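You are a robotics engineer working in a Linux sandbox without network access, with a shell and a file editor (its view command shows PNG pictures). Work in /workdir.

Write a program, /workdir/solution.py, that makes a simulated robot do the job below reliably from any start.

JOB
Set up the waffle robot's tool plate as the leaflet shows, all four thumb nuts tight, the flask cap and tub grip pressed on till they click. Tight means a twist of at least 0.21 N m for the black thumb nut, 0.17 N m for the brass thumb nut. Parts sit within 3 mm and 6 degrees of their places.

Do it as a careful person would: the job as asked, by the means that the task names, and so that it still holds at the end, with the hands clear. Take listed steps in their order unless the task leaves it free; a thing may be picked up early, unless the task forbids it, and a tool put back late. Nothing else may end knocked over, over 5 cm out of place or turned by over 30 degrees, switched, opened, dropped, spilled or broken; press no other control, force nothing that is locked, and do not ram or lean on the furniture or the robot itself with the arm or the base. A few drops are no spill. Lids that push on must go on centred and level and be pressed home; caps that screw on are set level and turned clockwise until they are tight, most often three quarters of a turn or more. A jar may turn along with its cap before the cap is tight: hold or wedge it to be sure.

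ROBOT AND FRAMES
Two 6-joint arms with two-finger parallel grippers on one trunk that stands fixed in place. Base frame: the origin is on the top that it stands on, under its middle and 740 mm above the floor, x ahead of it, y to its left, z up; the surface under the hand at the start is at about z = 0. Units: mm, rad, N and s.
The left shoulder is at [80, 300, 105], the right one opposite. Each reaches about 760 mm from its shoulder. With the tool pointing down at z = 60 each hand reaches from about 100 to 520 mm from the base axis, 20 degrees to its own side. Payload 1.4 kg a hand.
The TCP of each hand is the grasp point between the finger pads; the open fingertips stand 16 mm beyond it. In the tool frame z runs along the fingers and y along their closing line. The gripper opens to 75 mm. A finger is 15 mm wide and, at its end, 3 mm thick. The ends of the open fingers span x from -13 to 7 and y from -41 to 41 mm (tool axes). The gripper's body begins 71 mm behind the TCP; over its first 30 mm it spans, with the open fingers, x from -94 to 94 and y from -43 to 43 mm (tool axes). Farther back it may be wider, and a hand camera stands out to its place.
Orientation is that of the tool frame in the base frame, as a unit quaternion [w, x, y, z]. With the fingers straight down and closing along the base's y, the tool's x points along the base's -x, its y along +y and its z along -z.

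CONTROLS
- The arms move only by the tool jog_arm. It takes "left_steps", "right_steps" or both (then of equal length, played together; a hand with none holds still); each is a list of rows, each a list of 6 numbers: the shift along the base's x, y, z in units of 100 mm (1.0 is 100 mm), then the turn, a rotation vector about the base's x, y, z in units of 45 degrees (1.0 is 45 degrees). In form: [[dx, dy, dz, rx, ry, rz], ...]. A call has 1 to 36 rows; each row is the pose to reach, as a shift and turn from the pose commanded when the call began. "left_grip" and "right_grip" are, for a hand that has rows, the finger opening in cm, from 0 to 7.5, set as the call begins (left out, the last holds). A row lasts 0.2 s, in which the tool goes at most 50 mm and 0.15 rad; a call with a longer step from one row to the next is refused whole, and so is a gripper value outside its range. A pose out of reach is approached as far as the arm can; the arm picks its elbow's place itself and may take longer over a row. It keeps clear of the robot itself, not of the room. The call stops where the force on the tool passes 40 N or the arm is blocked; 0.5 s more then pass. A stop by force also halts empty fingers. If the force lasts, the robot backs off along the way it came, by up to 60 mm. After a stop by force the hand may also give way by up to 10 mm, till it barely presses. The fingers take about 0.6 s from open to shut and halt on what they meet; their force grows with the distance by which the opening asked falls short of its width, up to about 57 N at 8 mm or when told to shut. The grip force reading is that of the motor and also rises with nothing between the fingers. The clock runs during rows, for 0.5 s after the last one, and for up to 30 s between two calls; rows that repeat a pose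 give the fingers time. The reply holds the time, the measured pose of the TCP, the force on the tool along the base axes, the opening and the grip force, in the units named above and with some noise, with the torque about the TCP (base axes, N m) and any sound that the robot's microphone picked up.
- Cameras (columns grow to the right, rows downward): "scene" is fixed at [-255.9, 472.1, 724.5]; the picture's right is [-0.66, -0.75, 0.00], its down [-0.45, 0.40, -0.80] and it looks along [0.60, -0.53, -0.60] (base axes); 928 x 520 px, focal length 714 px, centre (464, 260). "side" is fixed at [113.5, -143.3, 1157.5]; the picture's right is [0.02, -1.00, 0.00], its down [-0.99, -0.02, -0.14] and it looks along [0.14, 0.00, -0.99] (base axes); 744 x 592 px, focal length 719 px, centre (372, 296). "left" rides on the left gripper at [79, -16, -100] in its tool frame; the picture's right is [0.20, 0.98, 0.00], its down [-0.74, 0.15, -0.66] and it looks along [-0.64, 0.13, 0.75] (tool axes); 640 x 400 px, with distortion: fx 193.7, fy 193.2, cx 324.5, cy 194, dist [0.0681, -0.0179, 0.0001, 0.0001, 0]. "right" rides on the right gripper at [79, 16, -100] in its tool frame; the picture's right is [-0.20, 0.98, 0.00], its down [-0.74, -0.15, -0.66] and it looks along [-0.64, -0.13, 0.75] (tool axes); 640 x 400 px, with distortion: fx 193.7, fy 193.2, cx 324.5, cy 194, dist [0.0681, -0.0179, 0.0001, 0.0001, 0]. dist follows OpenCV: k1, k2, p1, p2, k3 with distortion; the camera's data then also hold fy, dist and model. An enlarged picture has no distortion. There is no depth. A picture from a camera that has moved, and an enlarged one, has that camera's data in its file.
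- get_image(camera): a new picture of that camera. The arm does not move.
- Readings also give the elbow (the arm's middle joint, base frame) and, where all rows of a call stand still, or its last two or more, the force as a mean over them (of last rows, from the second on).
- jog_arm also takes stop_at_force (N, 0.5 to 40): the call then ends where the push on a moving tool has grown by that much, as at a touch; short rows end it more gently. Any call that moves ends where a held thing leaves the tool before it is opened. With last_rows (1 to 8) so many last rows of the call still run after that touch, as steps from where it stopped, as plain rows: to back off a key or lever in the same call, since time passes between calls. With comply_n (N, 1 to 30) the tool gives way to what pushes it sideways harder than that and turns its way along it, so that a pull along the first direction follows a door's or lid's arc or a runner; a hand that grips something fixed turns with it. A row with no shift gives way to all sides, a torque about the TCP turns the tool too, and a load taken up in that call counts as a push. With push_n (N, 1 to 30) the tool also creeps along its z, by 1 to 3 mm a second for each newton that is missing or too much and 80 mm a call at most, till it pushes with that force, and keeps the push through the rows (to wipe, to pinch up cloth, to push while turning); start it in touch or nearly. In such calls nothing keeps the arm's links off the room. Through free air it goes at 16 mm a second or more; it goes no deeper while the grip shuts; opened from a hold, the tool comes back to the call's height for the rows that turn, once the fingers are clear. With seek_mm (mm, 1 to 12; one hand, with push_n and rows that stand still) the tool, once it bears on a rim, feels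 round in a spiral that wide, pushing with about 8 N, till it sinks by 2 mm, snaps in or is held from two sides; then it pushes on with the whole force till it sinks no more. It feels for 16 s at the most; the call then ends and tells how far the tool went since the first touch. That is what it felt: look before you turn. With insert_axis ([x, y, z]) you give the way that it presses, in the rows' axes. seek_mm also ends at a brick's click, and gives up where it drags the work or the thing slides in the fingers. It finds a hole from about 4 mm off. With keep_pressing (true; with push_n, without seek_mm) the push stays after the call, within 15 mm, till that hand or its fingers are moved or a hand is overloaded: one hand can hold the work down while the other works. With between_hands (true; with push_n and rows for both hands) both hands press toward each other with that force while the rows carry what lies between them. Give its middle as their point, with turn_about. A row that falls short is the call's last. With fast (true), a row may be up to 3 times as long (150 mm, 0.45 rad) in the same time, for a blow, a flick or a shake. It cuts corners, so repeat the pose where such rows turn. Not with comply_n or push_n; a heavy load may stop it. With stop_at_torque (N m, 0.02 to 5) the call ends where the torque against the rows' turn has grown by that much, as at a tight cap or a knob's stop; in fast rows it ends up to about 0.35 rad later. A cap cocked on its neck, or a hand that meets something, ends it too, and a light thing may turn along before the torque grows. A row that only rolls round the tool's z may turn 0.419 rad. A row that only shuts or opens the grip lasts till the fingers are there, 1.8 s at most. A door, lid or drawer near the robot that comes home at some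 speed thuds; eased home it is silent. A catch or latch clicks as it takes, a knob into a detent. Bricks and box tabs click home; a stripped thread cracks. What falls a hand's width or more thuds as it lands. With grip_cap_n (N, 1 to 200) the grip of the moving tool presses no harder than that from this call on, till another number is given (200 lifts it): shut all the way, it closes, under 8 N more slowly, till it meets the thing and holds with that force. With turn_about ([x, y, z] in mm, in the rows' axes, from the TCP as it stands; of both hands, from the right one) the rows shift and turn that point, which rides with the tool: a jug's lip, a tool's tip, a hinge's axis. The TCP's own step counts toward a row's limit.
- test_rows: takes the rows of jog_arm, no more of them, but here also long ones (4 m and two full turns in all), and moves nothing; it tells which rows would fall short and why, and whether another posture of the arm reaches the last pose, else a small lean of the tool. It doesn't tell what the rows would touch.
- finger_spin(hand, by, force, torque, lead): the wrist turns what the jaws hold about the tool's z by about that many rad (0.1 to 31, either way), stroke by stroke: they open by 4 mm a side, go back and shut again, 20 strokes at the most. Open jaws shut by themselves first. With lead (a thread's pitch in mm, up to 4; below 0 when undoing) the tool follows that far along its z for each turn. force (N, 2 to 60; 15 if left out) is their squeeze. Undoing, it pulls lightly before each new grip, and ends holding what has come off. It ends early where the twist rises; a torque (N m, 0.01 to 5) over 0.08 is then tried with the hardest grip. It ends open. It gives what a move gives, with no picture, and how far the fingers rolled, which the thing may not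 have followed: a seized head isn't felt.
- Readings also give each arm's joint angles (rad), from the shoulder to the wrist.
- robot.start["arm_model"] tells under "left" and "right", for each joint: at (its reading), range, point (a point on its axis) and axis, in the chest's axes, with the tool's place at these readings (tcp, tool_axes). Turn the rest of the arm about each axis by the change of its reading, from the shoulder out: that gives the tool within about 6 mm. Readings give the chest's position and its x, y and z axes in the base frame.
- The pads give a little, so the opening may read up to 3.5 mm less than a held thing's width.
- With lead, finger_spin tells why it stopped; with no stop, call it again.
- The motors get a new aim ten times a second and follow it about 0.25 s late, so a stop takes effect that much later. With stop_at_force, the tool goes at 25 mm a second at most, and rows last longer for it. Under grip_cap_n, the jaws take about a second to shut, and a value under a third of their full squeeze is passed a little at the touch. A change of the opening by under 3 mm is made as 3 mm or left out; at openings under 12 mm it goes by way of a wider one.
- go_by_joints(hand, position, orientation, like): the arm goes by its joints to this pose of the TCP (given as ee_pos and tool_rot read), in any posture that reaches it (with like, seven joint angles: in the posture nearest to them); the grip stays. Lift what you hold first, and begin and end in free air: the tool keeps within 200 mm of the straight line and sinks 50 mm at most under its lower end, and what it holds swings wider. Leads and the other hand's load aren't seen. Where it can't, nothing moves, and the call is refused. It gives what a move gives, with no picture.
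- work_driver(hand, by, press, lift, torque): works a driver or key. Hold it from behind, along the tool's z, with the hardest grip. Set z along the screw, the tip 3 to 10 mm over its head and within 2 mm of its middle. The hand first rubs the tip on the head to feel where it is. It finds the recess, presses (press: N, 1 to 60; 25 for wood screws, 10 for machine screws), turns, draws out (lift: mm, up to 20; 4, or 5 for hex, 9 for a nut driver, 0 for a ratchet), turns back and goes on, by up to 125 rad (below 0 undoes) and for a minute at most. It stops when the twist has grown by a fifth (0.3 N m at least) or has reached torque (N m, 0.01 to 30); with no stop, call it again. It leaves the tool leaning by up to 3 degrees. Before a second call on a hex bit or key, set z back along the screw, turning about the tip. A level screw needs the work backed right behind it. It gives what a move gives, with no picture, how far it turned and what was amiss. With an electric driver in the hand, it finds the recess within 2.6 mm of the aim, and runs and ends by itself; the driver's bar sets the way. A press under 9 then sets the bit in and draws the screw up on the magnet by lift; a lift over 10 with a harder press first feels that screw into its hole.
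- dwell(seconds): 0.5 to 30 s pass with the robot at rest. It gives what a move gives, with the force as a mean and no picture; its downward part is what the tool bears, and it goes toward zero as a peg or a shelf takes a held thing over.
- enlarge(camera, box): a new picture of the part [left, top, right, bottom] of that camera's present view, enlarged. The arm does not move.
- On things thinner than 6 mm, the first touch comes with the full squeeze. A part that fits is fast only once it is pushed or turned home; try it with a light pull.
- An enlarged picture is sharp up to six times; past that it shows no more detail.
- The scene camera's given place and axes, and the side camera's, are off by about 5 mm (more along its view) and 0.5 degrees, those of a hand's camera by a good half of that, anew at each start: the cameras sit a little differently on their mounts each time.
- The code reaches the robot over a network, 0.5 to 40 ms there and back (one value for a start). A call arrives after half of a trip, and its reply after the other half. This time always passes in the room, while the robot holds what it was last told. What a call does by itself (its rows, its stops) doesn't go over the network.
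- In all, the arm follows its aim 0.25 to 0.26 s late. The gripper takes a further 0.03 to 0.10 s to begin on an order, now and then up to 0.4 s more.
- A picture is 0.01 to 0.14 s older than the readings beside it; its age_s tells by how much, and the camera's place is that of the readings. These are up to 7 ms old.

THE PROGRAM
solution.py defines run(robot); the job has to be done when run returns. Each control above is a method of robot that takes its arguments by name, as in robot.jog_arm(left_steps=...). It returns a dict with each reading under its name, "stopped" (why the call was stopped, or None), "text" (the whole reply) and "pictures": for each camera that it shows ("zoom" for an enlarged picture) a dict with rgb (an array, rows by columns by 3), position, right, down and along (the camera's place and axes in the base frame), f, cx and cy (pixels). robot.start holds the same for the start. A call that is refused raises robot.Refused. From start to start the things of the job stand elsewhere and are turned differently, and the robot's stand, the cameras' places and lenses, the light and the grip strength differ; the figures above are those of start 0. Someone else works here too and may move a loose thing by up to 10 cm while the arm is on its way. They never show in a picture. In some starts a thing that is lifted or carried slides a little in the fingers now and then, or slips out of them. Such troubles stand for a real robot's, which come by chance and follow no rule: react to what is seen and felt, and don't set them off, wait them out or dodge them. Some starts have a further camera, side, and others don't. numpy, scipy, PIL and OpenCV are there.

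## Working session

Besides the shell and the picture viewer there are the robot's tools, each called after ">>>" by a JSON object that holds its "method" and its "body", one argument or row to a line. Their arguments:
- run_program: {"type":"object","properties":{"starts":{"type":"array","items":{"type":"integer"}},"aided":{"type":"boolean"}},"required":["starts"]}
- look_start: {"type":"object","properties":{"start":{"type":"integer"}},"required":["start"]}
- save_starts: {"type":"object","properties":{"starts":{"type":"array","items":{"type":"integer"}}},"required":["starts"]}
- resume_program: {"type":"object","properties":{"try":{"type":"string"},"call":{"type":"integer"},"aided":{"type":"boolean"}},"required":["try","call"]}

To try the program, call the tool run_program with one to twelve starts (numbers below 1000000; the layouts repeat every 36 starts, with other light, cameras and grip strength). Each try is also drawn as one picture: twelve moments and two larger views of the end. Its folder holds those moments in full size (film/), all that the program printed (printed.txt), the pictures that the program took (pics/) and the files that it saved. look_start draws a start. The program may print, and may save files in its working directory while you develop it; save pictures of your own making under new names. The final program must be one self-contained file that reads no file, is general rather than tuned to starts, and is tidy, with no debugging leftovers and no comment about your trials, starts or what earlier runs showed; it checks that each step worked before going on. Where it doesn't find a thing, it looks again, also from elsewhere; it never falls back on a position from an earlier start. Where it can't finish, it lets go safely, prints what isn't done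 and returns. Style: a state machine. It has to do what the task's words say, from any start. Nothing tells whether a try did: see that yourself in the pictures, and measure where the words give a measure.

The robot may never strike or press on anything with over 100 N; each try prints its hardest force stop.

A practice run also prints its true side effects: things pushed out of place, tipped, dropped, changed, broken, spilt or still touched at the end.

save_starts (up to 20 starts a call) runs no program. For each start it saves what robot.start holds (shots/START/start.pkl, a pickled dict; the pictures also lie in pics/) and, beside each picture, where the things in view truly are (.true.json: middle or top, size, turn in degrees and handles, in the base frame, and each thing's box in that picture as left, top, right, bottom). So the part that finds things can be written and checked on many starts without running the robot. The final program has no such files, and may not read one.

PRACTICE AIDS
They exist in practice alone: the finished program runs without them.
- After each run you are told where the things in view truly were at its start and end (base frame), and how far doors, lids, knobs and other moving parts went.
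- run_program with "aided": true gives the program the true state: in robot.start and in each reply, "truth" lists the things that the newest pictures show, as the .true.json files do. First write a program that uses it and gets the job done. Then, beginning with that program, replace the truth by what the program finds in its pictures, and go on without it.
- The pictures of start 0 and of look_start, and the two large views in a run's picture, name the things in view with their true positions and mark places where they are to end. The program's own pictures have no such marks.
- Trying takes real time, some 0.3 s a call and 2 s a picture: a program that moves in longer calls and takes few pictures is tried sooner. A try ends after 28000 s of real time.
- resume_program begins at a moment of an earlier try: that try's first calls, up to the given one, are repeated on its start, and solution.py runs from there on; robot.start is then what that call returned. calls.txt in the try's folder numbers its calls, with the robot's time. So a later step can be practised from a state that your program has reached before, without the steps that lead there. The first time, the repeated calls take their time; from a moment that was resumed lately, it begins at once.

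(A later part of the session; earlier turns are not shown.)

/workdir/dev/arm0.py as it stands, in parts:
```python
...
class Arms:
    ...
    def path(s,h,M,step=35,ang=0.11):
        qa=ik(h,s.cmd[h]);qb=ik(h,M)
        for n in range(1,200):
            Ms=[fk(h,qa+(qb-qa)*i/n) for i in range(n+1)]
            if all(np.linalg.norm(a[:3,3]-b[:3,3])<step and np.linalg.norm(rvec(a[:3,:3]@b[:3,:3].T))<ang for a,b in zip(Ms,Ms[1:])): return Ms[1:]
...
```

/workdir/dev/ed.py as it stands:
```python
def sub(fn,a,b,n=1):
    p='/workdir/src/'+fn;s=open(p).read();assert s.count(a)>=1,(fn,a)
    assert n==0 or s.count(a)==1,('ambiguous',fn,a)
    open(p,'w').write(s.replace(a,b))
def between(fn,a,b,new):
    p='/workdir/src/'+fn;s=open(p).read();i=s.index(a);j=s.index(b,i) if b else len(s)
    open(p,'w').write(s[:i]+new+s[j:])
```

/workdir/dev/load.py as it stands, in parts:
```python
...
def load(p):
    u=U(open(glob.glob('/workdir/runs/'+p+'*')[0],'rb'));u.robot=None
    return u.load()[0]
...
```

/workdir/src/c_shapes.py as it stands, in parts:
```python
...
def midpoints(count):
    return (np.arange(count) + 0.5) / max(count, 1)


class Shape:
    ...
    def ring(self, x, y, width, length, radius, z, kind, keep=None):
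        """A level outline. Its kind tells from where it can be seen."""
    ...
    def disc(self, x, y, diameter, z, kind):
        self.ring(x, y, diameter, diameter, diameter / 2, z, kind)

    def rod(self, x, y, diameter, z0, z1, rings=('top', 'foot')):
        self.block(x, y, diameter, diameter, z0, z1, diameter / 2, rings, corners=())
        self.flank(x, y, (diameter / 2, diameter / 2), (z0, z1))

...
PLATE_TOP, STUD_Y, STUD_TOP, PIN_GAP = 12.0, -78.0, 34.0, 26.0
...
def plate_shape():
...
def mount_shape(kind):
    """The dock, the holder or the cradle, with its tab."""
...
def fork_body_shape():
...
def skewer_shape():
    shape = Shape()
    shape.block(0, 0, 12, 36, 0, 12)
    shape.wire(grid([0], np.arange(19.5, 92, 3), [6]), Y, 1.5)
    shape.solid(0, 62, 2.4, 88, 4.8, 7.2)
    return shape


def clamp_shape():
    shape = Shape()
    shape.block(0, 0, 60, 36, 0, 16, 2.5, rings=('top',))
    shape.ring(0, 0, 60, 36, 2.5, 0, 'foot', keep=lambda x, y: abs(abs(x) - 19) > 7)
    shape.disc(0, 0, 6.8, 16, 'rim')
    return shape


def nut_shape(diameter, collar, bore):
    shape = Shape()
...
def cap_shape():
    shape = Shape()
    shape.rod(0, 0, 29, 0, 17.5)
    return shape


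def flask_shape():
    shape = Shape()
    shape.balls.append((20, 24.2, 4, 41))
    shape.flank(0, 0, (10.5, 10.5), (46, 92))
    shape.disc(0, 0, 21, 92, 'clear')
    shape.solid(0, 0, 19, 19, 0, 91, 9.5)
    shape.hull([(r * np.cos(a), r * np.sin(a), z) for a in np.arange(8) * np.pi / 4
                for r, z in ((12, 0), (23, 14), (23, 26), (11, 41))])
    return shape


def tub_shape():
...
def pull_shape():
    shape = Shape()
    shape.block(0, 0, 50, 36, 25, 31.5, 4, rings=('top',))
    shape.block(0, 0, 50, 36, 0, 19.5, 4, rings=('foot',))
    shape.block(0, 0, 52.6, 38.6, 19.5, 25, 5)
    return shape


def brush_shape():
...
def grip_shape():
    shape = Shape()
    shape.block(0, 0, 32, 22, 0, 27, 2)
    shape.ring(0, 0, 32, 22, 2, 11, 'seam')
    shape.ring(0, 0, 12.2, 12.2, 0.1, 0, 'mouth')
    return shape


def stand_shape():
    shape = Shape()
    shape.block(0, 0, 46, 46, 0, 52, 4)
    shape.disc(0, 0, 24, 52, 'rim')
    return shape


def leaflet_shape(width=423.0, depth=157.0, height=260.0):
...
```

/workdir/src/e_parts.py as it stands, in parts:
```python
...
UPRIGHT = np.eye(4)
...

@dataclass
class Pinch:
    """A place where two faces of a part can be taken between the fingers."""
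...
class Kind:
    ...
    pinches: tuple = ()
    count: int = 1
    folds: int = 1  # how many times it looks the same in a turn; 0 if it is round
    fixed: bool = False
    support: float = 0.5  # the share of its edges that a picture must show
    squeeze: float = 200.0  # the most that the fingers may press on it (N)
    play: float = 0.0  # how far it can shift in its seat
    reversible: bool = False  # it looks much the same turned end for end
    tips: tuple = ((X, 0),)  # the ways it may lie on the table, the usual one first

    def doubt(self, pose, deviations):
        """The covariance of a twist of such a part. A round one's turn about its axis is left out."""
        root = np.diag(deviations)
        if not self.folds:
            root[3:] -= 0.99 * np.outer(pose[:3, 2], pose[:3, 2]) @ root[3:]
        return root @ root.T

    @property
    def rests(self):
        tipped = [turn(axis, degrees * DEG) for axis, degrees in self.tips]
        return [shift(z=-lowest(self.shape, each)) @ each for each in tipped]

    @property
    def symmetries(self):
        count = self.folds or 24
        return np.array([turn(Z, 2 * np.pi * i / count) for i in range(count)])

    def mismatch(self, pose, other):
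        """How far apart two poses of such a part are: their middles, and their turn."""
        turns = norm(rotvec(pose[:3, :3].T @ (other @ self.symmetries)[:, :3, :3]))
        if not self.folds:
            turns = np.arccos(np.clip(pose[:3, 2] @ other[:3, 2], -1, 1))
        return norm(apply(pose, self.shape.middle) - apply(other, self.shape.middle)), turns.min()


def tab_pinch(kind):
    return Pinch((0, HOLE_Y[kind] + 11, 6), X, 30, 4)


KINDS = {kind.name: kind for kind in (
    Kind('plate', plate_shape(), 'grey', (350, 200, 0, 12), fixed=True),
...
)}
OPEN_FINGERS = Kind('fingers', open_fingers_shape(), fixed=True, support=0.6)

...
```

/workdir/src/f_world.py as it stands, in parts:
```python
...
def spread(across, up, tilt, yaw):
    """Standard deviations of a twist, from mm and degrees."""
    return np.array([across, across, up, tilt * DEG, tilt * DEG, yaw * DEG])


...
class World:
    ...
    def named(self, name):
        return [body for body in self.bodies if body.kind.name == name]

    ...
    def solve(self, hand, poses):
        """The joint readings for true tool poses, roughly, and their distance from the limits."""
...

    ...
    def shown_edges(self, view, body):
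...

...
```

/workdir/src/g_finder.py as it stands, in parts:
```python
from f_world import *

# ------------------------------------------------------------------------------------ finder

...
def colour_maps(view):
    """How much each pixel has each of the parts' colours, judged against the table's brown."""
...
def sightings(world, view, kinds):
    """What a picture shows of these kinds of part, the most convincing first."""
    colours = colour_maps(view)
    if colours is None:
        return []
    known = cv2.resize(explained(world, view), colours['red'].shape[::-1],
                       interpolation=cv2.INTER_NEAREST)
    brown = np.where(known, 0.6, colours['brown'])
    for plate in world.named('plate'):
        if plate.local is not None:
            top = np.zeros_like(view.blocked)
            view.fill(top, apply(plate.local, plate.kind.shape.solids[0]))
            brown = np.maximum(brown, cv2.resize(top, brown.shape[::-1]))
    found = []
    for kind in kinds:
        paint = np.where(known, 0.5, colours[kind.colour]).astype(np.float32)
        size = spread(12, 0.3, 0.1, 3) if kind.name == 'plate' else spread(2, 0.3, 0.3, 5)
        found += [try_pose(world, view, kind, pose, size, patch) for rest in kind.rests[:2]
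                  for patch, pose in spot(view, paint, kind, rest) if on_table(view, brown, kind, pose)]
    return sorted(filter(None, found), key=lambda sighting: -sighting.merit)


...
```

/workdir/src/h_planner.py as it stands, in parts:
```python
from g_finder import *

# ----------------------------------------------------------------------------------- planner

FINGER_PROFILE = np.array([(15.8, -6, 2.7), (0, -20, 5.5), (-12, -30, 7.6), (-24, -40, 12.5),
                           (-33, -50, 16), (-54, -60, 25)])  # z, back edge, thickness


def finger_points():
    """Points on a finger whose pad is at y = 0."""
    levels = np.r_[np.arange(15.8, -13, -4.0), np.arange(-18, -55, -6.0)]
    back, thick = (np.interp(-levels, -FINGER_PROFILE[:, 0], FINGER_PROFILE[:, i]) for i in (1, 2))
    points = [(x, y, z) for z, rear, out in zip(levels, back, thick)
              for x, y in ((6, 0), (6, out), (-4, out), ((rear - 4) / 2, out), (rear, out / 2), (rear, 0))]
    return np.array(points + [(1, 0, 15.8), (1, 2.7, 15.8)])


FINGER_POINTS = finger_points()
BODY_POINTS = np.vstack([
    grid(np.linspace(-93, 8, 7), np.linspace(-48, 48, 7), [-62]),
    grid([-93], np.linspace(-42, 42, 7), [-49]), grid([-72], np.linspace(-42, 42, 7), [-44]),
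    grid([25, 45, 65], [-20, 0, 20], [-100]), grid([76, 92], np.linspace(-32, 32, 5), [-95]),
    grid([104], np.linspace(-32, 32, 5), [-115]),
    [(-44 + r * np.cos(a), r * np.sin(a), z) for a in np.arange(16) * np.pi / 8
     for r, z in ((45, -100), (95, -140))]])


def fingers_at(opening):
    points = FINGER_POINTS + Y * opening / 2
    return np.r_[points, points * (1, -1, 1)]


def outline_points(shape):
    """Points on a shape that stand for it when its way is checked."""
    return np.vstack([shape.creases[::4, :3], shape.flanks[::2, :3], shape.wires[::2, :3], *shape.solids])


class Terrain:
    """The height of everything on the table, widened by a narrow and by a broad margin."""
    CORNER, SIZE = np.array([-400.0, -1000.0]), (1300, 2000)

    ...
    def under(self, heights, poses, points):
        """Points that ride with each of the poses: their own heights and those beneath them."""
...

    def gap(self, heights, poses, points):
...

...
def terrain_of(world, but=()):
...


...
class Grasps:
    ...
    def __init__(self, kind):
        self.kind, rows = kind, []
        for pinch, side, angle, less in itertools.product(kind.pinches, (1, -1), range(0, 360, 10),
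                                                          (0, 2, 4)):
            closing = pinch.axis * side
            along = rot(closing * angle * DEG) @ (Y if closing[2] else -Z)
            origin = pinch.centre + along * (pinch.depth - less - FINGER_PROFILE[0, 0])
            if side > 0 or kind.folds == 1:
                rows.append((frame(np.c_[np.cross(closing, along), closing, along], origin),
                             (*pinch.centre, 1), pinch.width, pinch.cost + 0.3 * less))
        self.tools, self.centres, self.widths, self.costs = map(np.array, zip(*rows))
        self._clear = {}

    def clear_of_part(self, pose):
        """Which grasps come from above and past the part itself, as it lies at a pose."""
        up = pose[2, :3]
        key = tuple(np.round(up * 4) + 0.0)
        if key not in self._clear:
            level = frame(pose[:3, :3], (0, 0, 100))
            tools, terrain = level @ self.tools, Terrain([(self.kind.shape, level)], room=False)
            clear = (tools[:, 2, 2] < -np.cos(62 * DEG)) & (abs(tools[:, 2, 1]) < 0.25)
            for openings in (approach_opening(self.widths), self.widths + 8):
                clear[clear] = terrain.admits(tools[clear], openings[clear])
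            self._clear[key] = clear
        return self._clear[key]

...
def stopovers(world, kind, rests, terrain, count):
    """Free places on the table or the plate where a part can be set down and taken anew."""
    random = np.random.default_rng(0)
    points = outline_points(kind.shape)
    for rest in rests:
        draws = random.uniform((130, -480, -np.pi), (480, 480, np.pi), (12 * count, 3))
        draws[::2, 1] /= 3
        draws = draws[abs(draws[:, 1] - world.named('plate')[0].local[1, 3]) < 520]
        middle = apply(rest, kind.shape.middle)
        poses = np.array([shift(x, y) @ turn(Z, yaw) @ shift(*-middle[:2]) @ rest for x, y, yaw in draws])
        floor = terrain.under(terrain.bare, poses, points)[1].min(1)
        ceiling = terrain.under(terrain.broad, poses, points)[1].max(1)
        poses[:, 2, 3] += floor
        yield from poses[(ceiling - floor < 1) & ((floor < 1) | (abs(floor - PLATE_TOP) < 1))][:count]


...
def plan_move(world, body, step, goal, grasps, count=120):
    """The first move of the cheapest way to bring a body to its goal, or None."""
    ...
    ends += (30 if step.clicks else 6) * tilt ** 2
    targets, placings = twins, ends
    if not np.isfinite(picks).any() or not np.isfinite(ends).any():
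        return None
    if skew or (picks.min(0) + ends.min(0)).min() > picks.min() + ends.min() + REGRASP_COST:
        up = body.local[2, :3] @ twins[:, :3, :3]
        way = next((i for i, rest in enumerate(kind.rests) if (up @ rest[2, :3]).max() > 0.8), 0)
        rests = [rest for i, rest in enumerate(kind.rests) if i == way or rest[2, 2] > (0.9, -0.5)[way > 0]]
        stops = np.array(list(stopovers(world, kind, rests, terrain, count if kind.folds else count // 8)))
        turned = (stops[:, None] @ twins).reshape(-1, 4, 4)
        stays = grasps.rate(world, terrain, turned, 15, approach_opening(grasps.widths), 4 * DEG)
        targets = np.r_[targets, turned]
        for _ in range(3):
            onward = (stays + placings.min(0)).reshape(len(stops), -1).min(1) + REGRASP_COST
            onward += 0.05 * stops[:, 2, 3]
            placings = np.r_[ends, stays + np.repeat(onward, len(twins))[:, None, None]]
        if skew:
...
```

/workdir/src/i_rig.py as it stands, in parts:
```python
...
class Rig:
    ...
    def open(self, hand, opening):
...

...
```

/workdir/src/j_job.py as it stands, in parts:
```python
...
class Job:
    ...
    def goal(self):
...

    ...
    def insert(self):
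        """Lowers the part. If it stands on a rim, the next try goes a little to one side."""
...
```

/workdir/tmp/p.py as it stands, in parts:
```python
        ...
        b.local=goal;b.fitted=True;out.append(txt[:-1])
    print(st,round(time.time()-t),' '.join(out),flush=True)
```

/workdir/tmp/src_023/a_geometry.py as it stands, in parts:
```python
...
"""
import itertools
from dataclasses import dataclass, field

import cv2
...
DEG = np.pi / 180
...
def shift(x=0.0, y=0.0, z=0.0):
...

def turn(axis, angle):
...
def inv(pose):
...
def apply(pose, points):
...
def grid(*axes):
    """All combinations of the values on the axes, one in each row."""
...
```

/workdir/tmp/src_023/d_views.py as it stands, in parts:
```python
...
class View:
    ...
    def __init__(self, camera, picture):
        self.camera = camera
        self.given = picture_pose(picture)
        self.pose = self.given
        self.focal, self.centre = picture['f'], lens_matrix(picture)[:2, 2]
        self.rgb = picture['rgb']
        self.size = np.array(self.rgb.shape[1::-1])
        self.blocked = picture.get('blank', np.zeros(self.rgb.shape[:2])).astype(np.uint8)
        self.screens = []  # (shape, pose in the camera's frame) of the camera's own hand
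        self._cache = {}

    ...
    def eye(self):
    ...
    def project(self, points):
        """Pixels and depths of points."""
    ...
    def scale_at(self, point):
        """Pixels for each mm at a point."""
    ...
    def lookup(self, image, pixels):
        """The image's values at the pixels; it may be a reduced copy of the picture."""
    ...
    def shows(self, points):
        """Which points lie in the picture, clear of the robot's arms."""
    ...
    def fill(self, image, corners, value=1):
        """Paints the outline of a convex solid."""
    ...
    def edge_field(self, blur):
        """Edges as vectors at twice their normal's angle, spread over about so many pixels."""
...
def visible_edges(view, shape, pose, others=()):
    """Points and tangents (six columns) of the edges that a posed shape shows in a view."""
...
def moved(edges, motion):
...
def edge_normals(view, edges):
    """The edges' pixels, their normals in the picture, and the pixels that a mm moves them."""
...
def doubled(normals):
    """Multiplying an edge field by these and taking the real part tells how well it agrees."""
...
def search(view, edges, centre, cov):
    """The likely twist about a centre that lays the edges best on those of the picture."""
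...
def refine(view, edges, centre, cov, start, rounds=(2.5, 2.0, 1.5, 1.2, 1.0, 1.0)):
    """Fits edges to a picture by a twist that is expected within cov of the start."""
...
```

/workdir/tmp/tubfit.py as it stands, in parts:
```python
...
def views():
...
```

View /workdir/tmp/o.png

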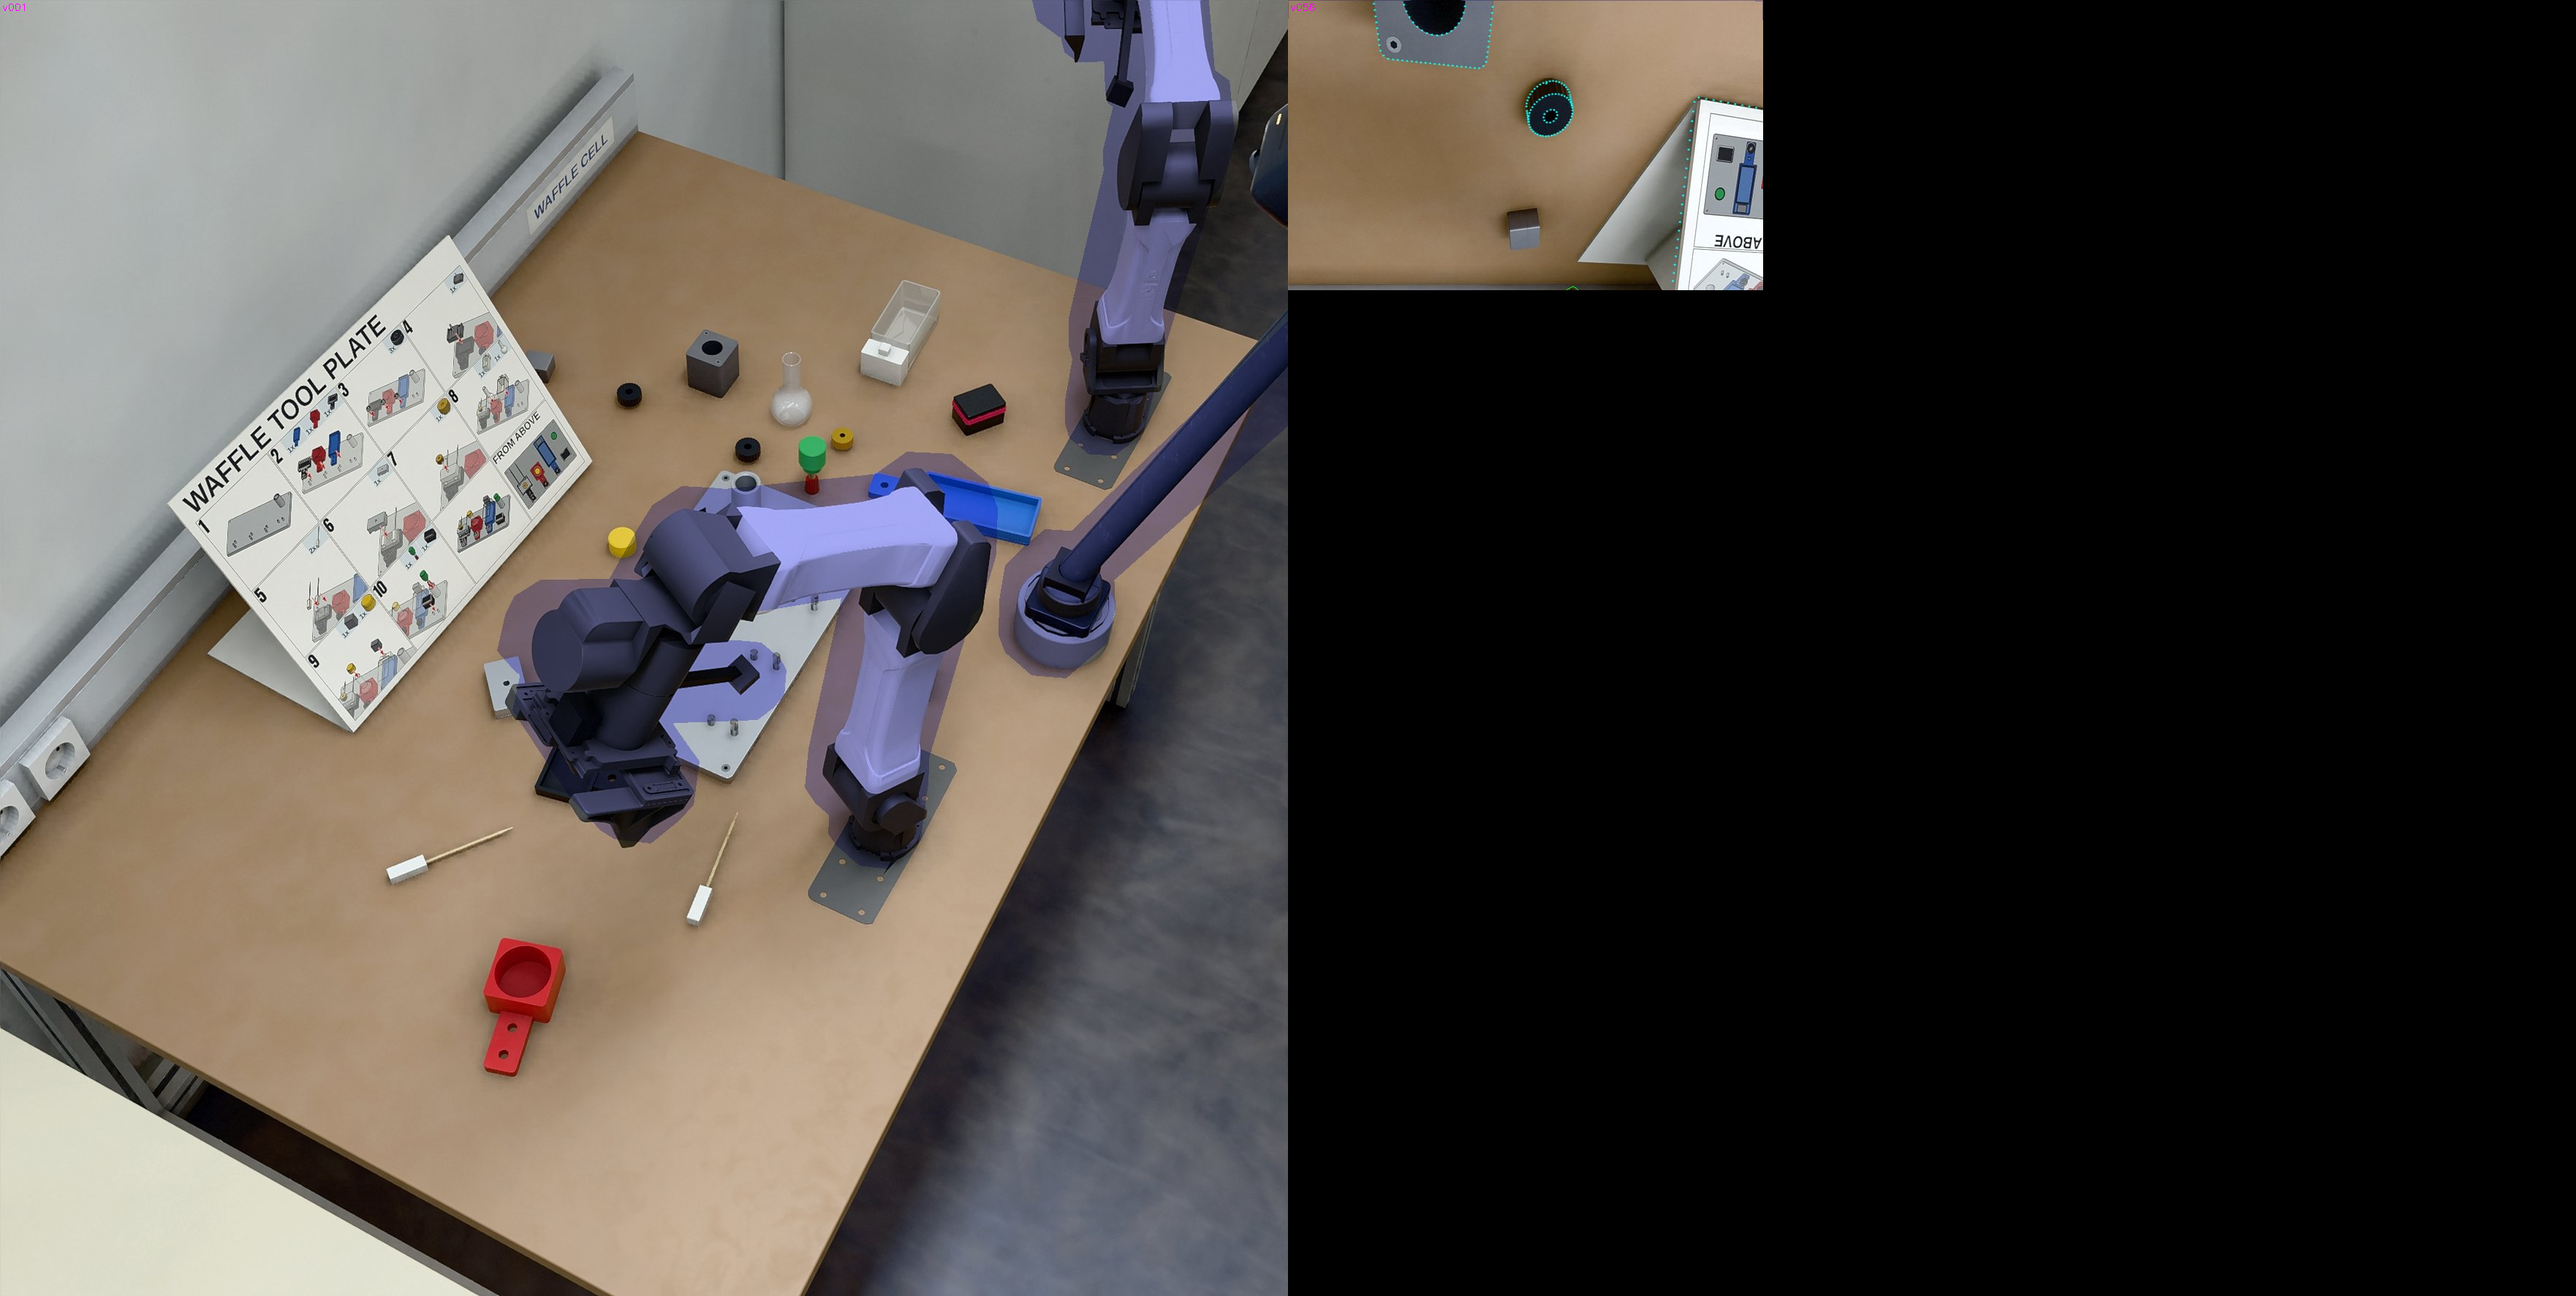

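```bash
cd /workdir; cp -r src tmp/src_026; cat > tmp/e.py <<'E'
import sys;sys.path.insert(0,'dev')
from ed import *
# terrain into its own module
s=open('src/h_planner.py').read()
i=s.index('FINGER_PROFILE = ');j=s.index('@dataclass\nclass Move')
open('src/f_world2.py','w').write('from f_world import *\n\n# '+'-'*83+' terrain\n\n'+s[i:j].rstrip()+'\n')
open('src/h_planner.py','w').write((s[:i]+'\n'+s[j:]).replace('from g_finder import','from g_hunt import'))
sub('g_finder.py','from f_world import','from f_world2 import')
sub('h_planner.py',"if side > 0 or kind.folds == 1:","if side > 0 or kind.folds == 1 or closing[2]:")
sub('h_planner.py',"(abs(tools[:, 2, 1]) < 0.25)","(abs(tools[:, 2, 1]) < 0.5)")
sub('a_geometry.py',"import itertools\nfrom dataclasses import dataclass, field\n","import copy\nimport itertools\nfrom dataclasses import dataclass\nfrom functools import cached_property\n")
# shapes seen from below
sub('c_shapes.py',"    shape.disc(0, 0, 6.8, 16, 'rim')\n","""    shape.disc(0, 0, 6.8, 16, 'rim')
    shape.disc(0, 0, 6.8, 0, 'mouth')
    for x in (19, -19):
        shape.ring(x, 0, 13, 36, 0.1, 0, 'mouth', keep=lambda x, y: abs(y) < 17.5)
""")
sub('c_shapes.py',"    shape.rod(0, 0, 29, 0, 17.5)\n","    shape.rod(0, 0, 29, 0, 17.5)\n    shape.disc(0, 0, 22, 0, 'mouth')\n")
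sub('c_shapes.py',"((12, 0), (23, 14), (23, 26), (11, 41))","((12, 0), (21, 9), (24, 20), (21, 31), (11, 41))")
sub('e_parts.py',"""    tips: tuple = ((X, 0),)  # the ways it may lie on the table, the usual one first
""","""    plain: float = 0.75  # the share of its edges that a close picture usually shows at least
    tips: tuple = ((X, 0),)  # the ways it may lie on the table, the usual one first
    tumbles: tuple = ()  # further ways in which it may lie after a fall
""")
sub('e_parts.py',"""    @property
    def rests(self):
        tipped = [turn(axis, degrees * DEG) for axis, degrees in self.tips]""","""    @cached_property
    def rests(self):
        tipped = [turn(axis, degrees * DEG) for axis, degrees in self.tips + self.tumbles]""")
sub('e_parts.py',"    @property\n    def symmetries","    @cached_property\n    def symmetries")
between('e_parts.py',"KINDS = {","OPEN_FINGERS =",'''OVER = ((X, 90), (X, 180))
KINDS = {kind.name: kind for kind in (
    Kind('plate', plate_shape(), 'grey', (350, 200, 0, 12), fixed=True),
    Kind('leaflet', leaflet_shape(), fixed=True),
    Kind('stand', stand_shape(), 'grey', (46, 46, 0, 52), folds=4, fixed=True),
    Kind('cradle', mount_shape('cradle'), 'blue', (58, 130, 0, 16),
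         (Pinch((0, -45, 9), X, 58, 6), Pinch((0, -10, 9), X, 58, 6, 1),
          Pinch((0, 40, 9), X, 58, 6, 4), tab_pinch('cradle'))),
    Kind('holder', mount_shape('holder'), 'red', (58, 58, 0, 36),
         (tab_pinch('holder'), Pinch((0, -5, 22), X, 58, 10, 0.5), Pinch((0, 0, 24), Y, 58, 9, 2))),
    Kind('dock', mount_shape('dock'), 'black', (70, 54, 0, 12),
         (tab_pinch('dock'), Pinch((25, 0, 7), Y, 54, 4, 3), Pinch((-25, 0, 7), Y, 54, 4, 3)),
         plain=0.6),
    Kind('nut', nut_shape(28, 19, 8.7), 'black', (28, 28, 5, 16), (Pinch((0, 0, 10.5), X, 28, 7),),
         count=3, folds=0, plain=0.65, tumbles=OVER),
    Kind('body', fork_body_shape(), 'grey', (60, 44, 0, 16),
         (Pinch((0, 0, 13), X, 60, 3.5), Pinch((0, 0, 13), Y, 44, 3.5), Pinch((0, 0, 8), X, 60, 5),
          Pinch((0, 0, 8), Y, 44, 5)), folds=2, play=1, tumbles=((X, 90), (Y, 90))),
    Kind('skewer', skewer_shape(), 'white', (12, 36, 0, 12),
         (Pinch((0, 0, 9.5), X, 12, 2), Pinch((0, 9, 9.5), X, 12, 2),
          Pinch((0, -9, 9.5), X, 12, 2, 0.5), Pinch((0, 0, 7), X, 12, 4),
          Pinch((0, 0, 11), Y, 36, 2, 4)), count=2, play=1),
    Kind('clamp', clamp_shape(), 'grey', (60, 36, 0, 16),
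         (Pinch((0, 0, 9), X, 60, 6), Pinch((0, 0, 9), Y, 36, 6)), folds=2, play=1,
         tumbles=(*OVER, (Y, 90))),
    Kind('brass', nut_shape(24, 18, 6.6), 'yellow', (24, 24, 5, 16),
         (Pinch((0, 0, 10.5), X, 24, 7),), folds=0, tumbles=OVER),
    Kind('tub', tub_shape(), 'white', (50, 122, 0, 36),
         (Pinch((0, 10, 30), X, 50, 12), Pinch((0, 47, 26), X, 50, 10),
          Pinch((0, -30, 30), X, 50, 12, 2), Pinch((0, 48, 28), Y, 26, 6, 4)),
         support=0.45, plain=0.6, play=1),
    Kind('flask', flask_shape(), 'white', (46, 46, 14, 26), (Pinch((0, 0, 68), X, 21, 12),),
         folds=0, support=0.45, plain=0.65, play=1.3, tumbles=((X, 101),)),
    Kind('grip', grip_shape(), 'grey', (32, 22, 0, 27),
         (Pinch((0, 0, 13.5), X, 32, 8), Pinch((0, 0, 13.5), X, 32, 2, 1),
          Pinch((0, 0, 13.5), Y, 22, 8), Pinch((0, 0, 13.5), Z, 27, 6, 1)),
         folds=2, reversible=True, plain=0.7, tips=((X, 90), (X, 0)), tumbles=((X, 180), (Y, 90))),
    Kind('cap', cap_shape(), 'yellow', (29, 29, 0, 18), (Pinch((0, 0, 10), X, 29, 7),), folds=0,
         tumbles=OVER),
    Kind('brush', brush_shape(), 'green', (30, 30, 48, 72), (Pinch((0, 0, 61), X, 30, 9),), folds=0,
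         tumbles=((X, 88), (X, 180))),
    Kind('pull', pull_shape(), 'corded', (51, 37, 0, 32),
         (Pinch((0, 0, 18), Y, 37, 11), Pinch((0, 0, 18), X, 51, 11)), folds=2, support=0.45,
         plain=0.7, tumbles=(*OVER, (Y, 90))),
)}
''')
sub('g_finder.py',"kind.rests[:2]","kind.rests[:len(kind.tips)]")
sub('h_planner.py',"count if kind.folds else count // 8)))","count)))")
sub('h_planner.py',"""        draws = random.uniform((130, -480, -np.pi), (480, 480, np.pi), (12 * count, 3))""","""        wanted = count if kind.folds or abs(rest[2, 2]) < 0.9 else count // 8
        draws = random.uniform((130, -480, -np.pi), (480, 480, np.pi), (12 * wanted, 3))""")
sub('h_planner.py',"< 1))][:count]","< 1))][:wanted]")
open('src/g_hunt.py','w').write('''from g_finder import *


def unexplained(world, view):
    """A copy of a view without the edges of the robot's hand and of the known bodies."""
    rest = copy.copy(view)
    rest.blocked, rest.cache = view.blocked.copy(), {}
    for body in world.found():
        edges = world.shown_edges(view, body)
        ends = edges[:, None, :3] + edges[:, None, 3:] * body.kind.shape.spacing * np.array([[-0.6], [0.6]])
        cv2.polylines(rest.blocked, list(view.project(ends)[0].round().astype(np.int32)), False, 1, 4)
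    for shape, place in view.screens:
        view.fill(rest.blocked, apply(view.pose @ place, shape.solids[0]))
    return rest


class Hunt:
    """The search for a part that has fallen or was moved, and may lie any way and on anything."""

    def __init__(self, world, kind, likely=()):
        self.world, self.kind, self.poses = world, kind, list(likely)
        self.terrain, self.views = terrain_of(world), []

    def sweep(self, view, places, count=10):
        """Poses round the places at which the part's edges and colour agree best with a picture."""
        kind, strange, found = self.kind, unexplained(self.world, view), []
        colours = colour_maps(view)
        paint = cv2.blur(colours[kind.colour], (5, 5)) if colours else np.zeros((1, 1))
        blur = max(2.0, kind.shape.radius / 22)
        yaws = 2 * np.pi * midpoints(int(2.1 * kind.shape.radius / blur))
        across = 50 * (midpoints(int(26 / blur)) - 0.5)
        for place in places[view.shows(places)]:
            spots = place * (1, 1, 0) + grid(across, across, [0])
            tops = np.c_[spots[:, :2], self.terrain.under(self.terrain.bare, UPRIGHT, spots)[1]]
            spots[:, 2] = np.minimum(tops[:, 2], PLATE_TOP)
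            spots = np.r_[spots, tops[(tops[:, 2] > PLATE_TOP + 2) & (tops[:, 2] < 125)]]
            field = strange.edge_field(blur * view.scale_at(place))
            for rest in kind.rests:
                core = apply(rest, Z * np.mean(kind.core[2:]))
                tints = view.lookup(paint, view.project(spots + core * Z)[0])
                folds = kind.folds or len(yaws) if abs(rest[2, 2]) > 0.9 else 1
                for yaw in yaws[:-(-len(yaws) // folds)]:
                    pose = shift(*place) @ turn(Z, yaw) @ shift(*-core[:2]) @ rest
                    edges = moved(np.hstack(kind.shape.edges(apply(inv(pose), view.eye))), pose)
                    edges = edges[::max(1, len(edges) // 70)]
                    pixels = view.project(edges[:, :3] + (spots - place)[:, None])[0]
                    agreement = view.lookup(field, pixels) * doubled(edge_normals(view, edges)[1])
                    scores = agreement.real.mean(1) + 0.2 * tints
                    found.append((scores.max(), shift(*spots[scores.argmax()] - place) @ pose))
        best = []
        for _, pose in sorted(found, key=lambda each: -each[0])[:20 * count]:
            gaps = [kind.mismatch(pose, other) for other in best]
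            if len(best) < count and all(far > 4 * blur or angle > 25 * DEG for far, angle in gaps):
                best.append(pose)
        return best

    def weigh(self, pose):
        """Fits the part to all views at once. Gives the evidence for it and the fitted pose."""
        kind, seen = self.kind, {}
        others = [(body.kind.shape, self.world.pose(body)) for body in self.world.found()]
        cov = kind.doubt(pose, spread(2.5, 4, 6, 4))
        for view in self.views[::-1] * 3:
            edges, middle = visible_edges(view, kind.shape, pose, others), apply(pose, kind.shape.middle)
            if len(edges) > max(20, 0.4 * len(kind.shape.edges(apply(inv(pose), view.eye))[0])):
                fit = refine(view, edges, middle, cov, search(view, edges, middle, cov), (2.0, 1.4, 1.0))
                pose, seen[view] = fit.motion @ pose, (fit.support, len(edges))
                cov = np.linalg.solve(np.eye(6) + cov @ fit.information / 30, cov)
                cov += kind.doubt(pose, spread(0.4, 0.4, 0.3, 0.3))
        if len(seen) < min(len(self.views), 2):
            return 0.0, pose
        supports, counts = np.array(list(seen.values())).T
        points = outline_points(kind.shape)
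        heights, beneath = self.terrain.under(self.terrain.bare, pose, points)
        sunk = np.percentile(np.minimum(beneath, PLATE_TOP) - heights, 97)
        afloat = self.terrain.gap(self.terrain.narrow, pose, points)
        supports -= 0.05 * max(sunk - 1.5, afloat - 2, 0) * (len(seen) > 1)
        return (counts @ (supports - 0.6 * kind.plain)) * (supports.mean() > kind.plain), pose

    def add(self, view, places):
        """Takes in another view. Gives the pose that the views bear out best, if there is one."""
        self.views.append(view)
        self.poses += self.sweep(view, places)
        evidence, pose = max(map(self.weigh, self.poses), key=lambda each: each[0], default=(0, None))
        return pose if evidence > 0 else None
''')
s=open('src/d_views.py').read().replace('self._cache','self.cache');open('src/d_views.py','w').write(s)
E
python3 tmp/e.py; grep -n "_cache" dev/*.py src/*.py; sed -i 's/^print(st,round/print(st,round/' tmp/p.py; cat > tmp/x0.py <<'E'
import sys;sys.path.insert(0,'dev')
from load import *
J=load('026_start1/s0190_choose');w=J.world
b=w.named('grip')[0]
for o in w.found():
    if o.kind.name in('nut','brass','dock','body','clamp','skewer'): o.local=None
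m=plan_move(w,b,J.step,J.goal(),J.grasps[b.kind]);print(m and (m.hand,m.width,m.skew/DEG,m.final))
E
python3 tmp/x0.py
```

```text
('right', np.int64(27), 0.0, np.False_)
```

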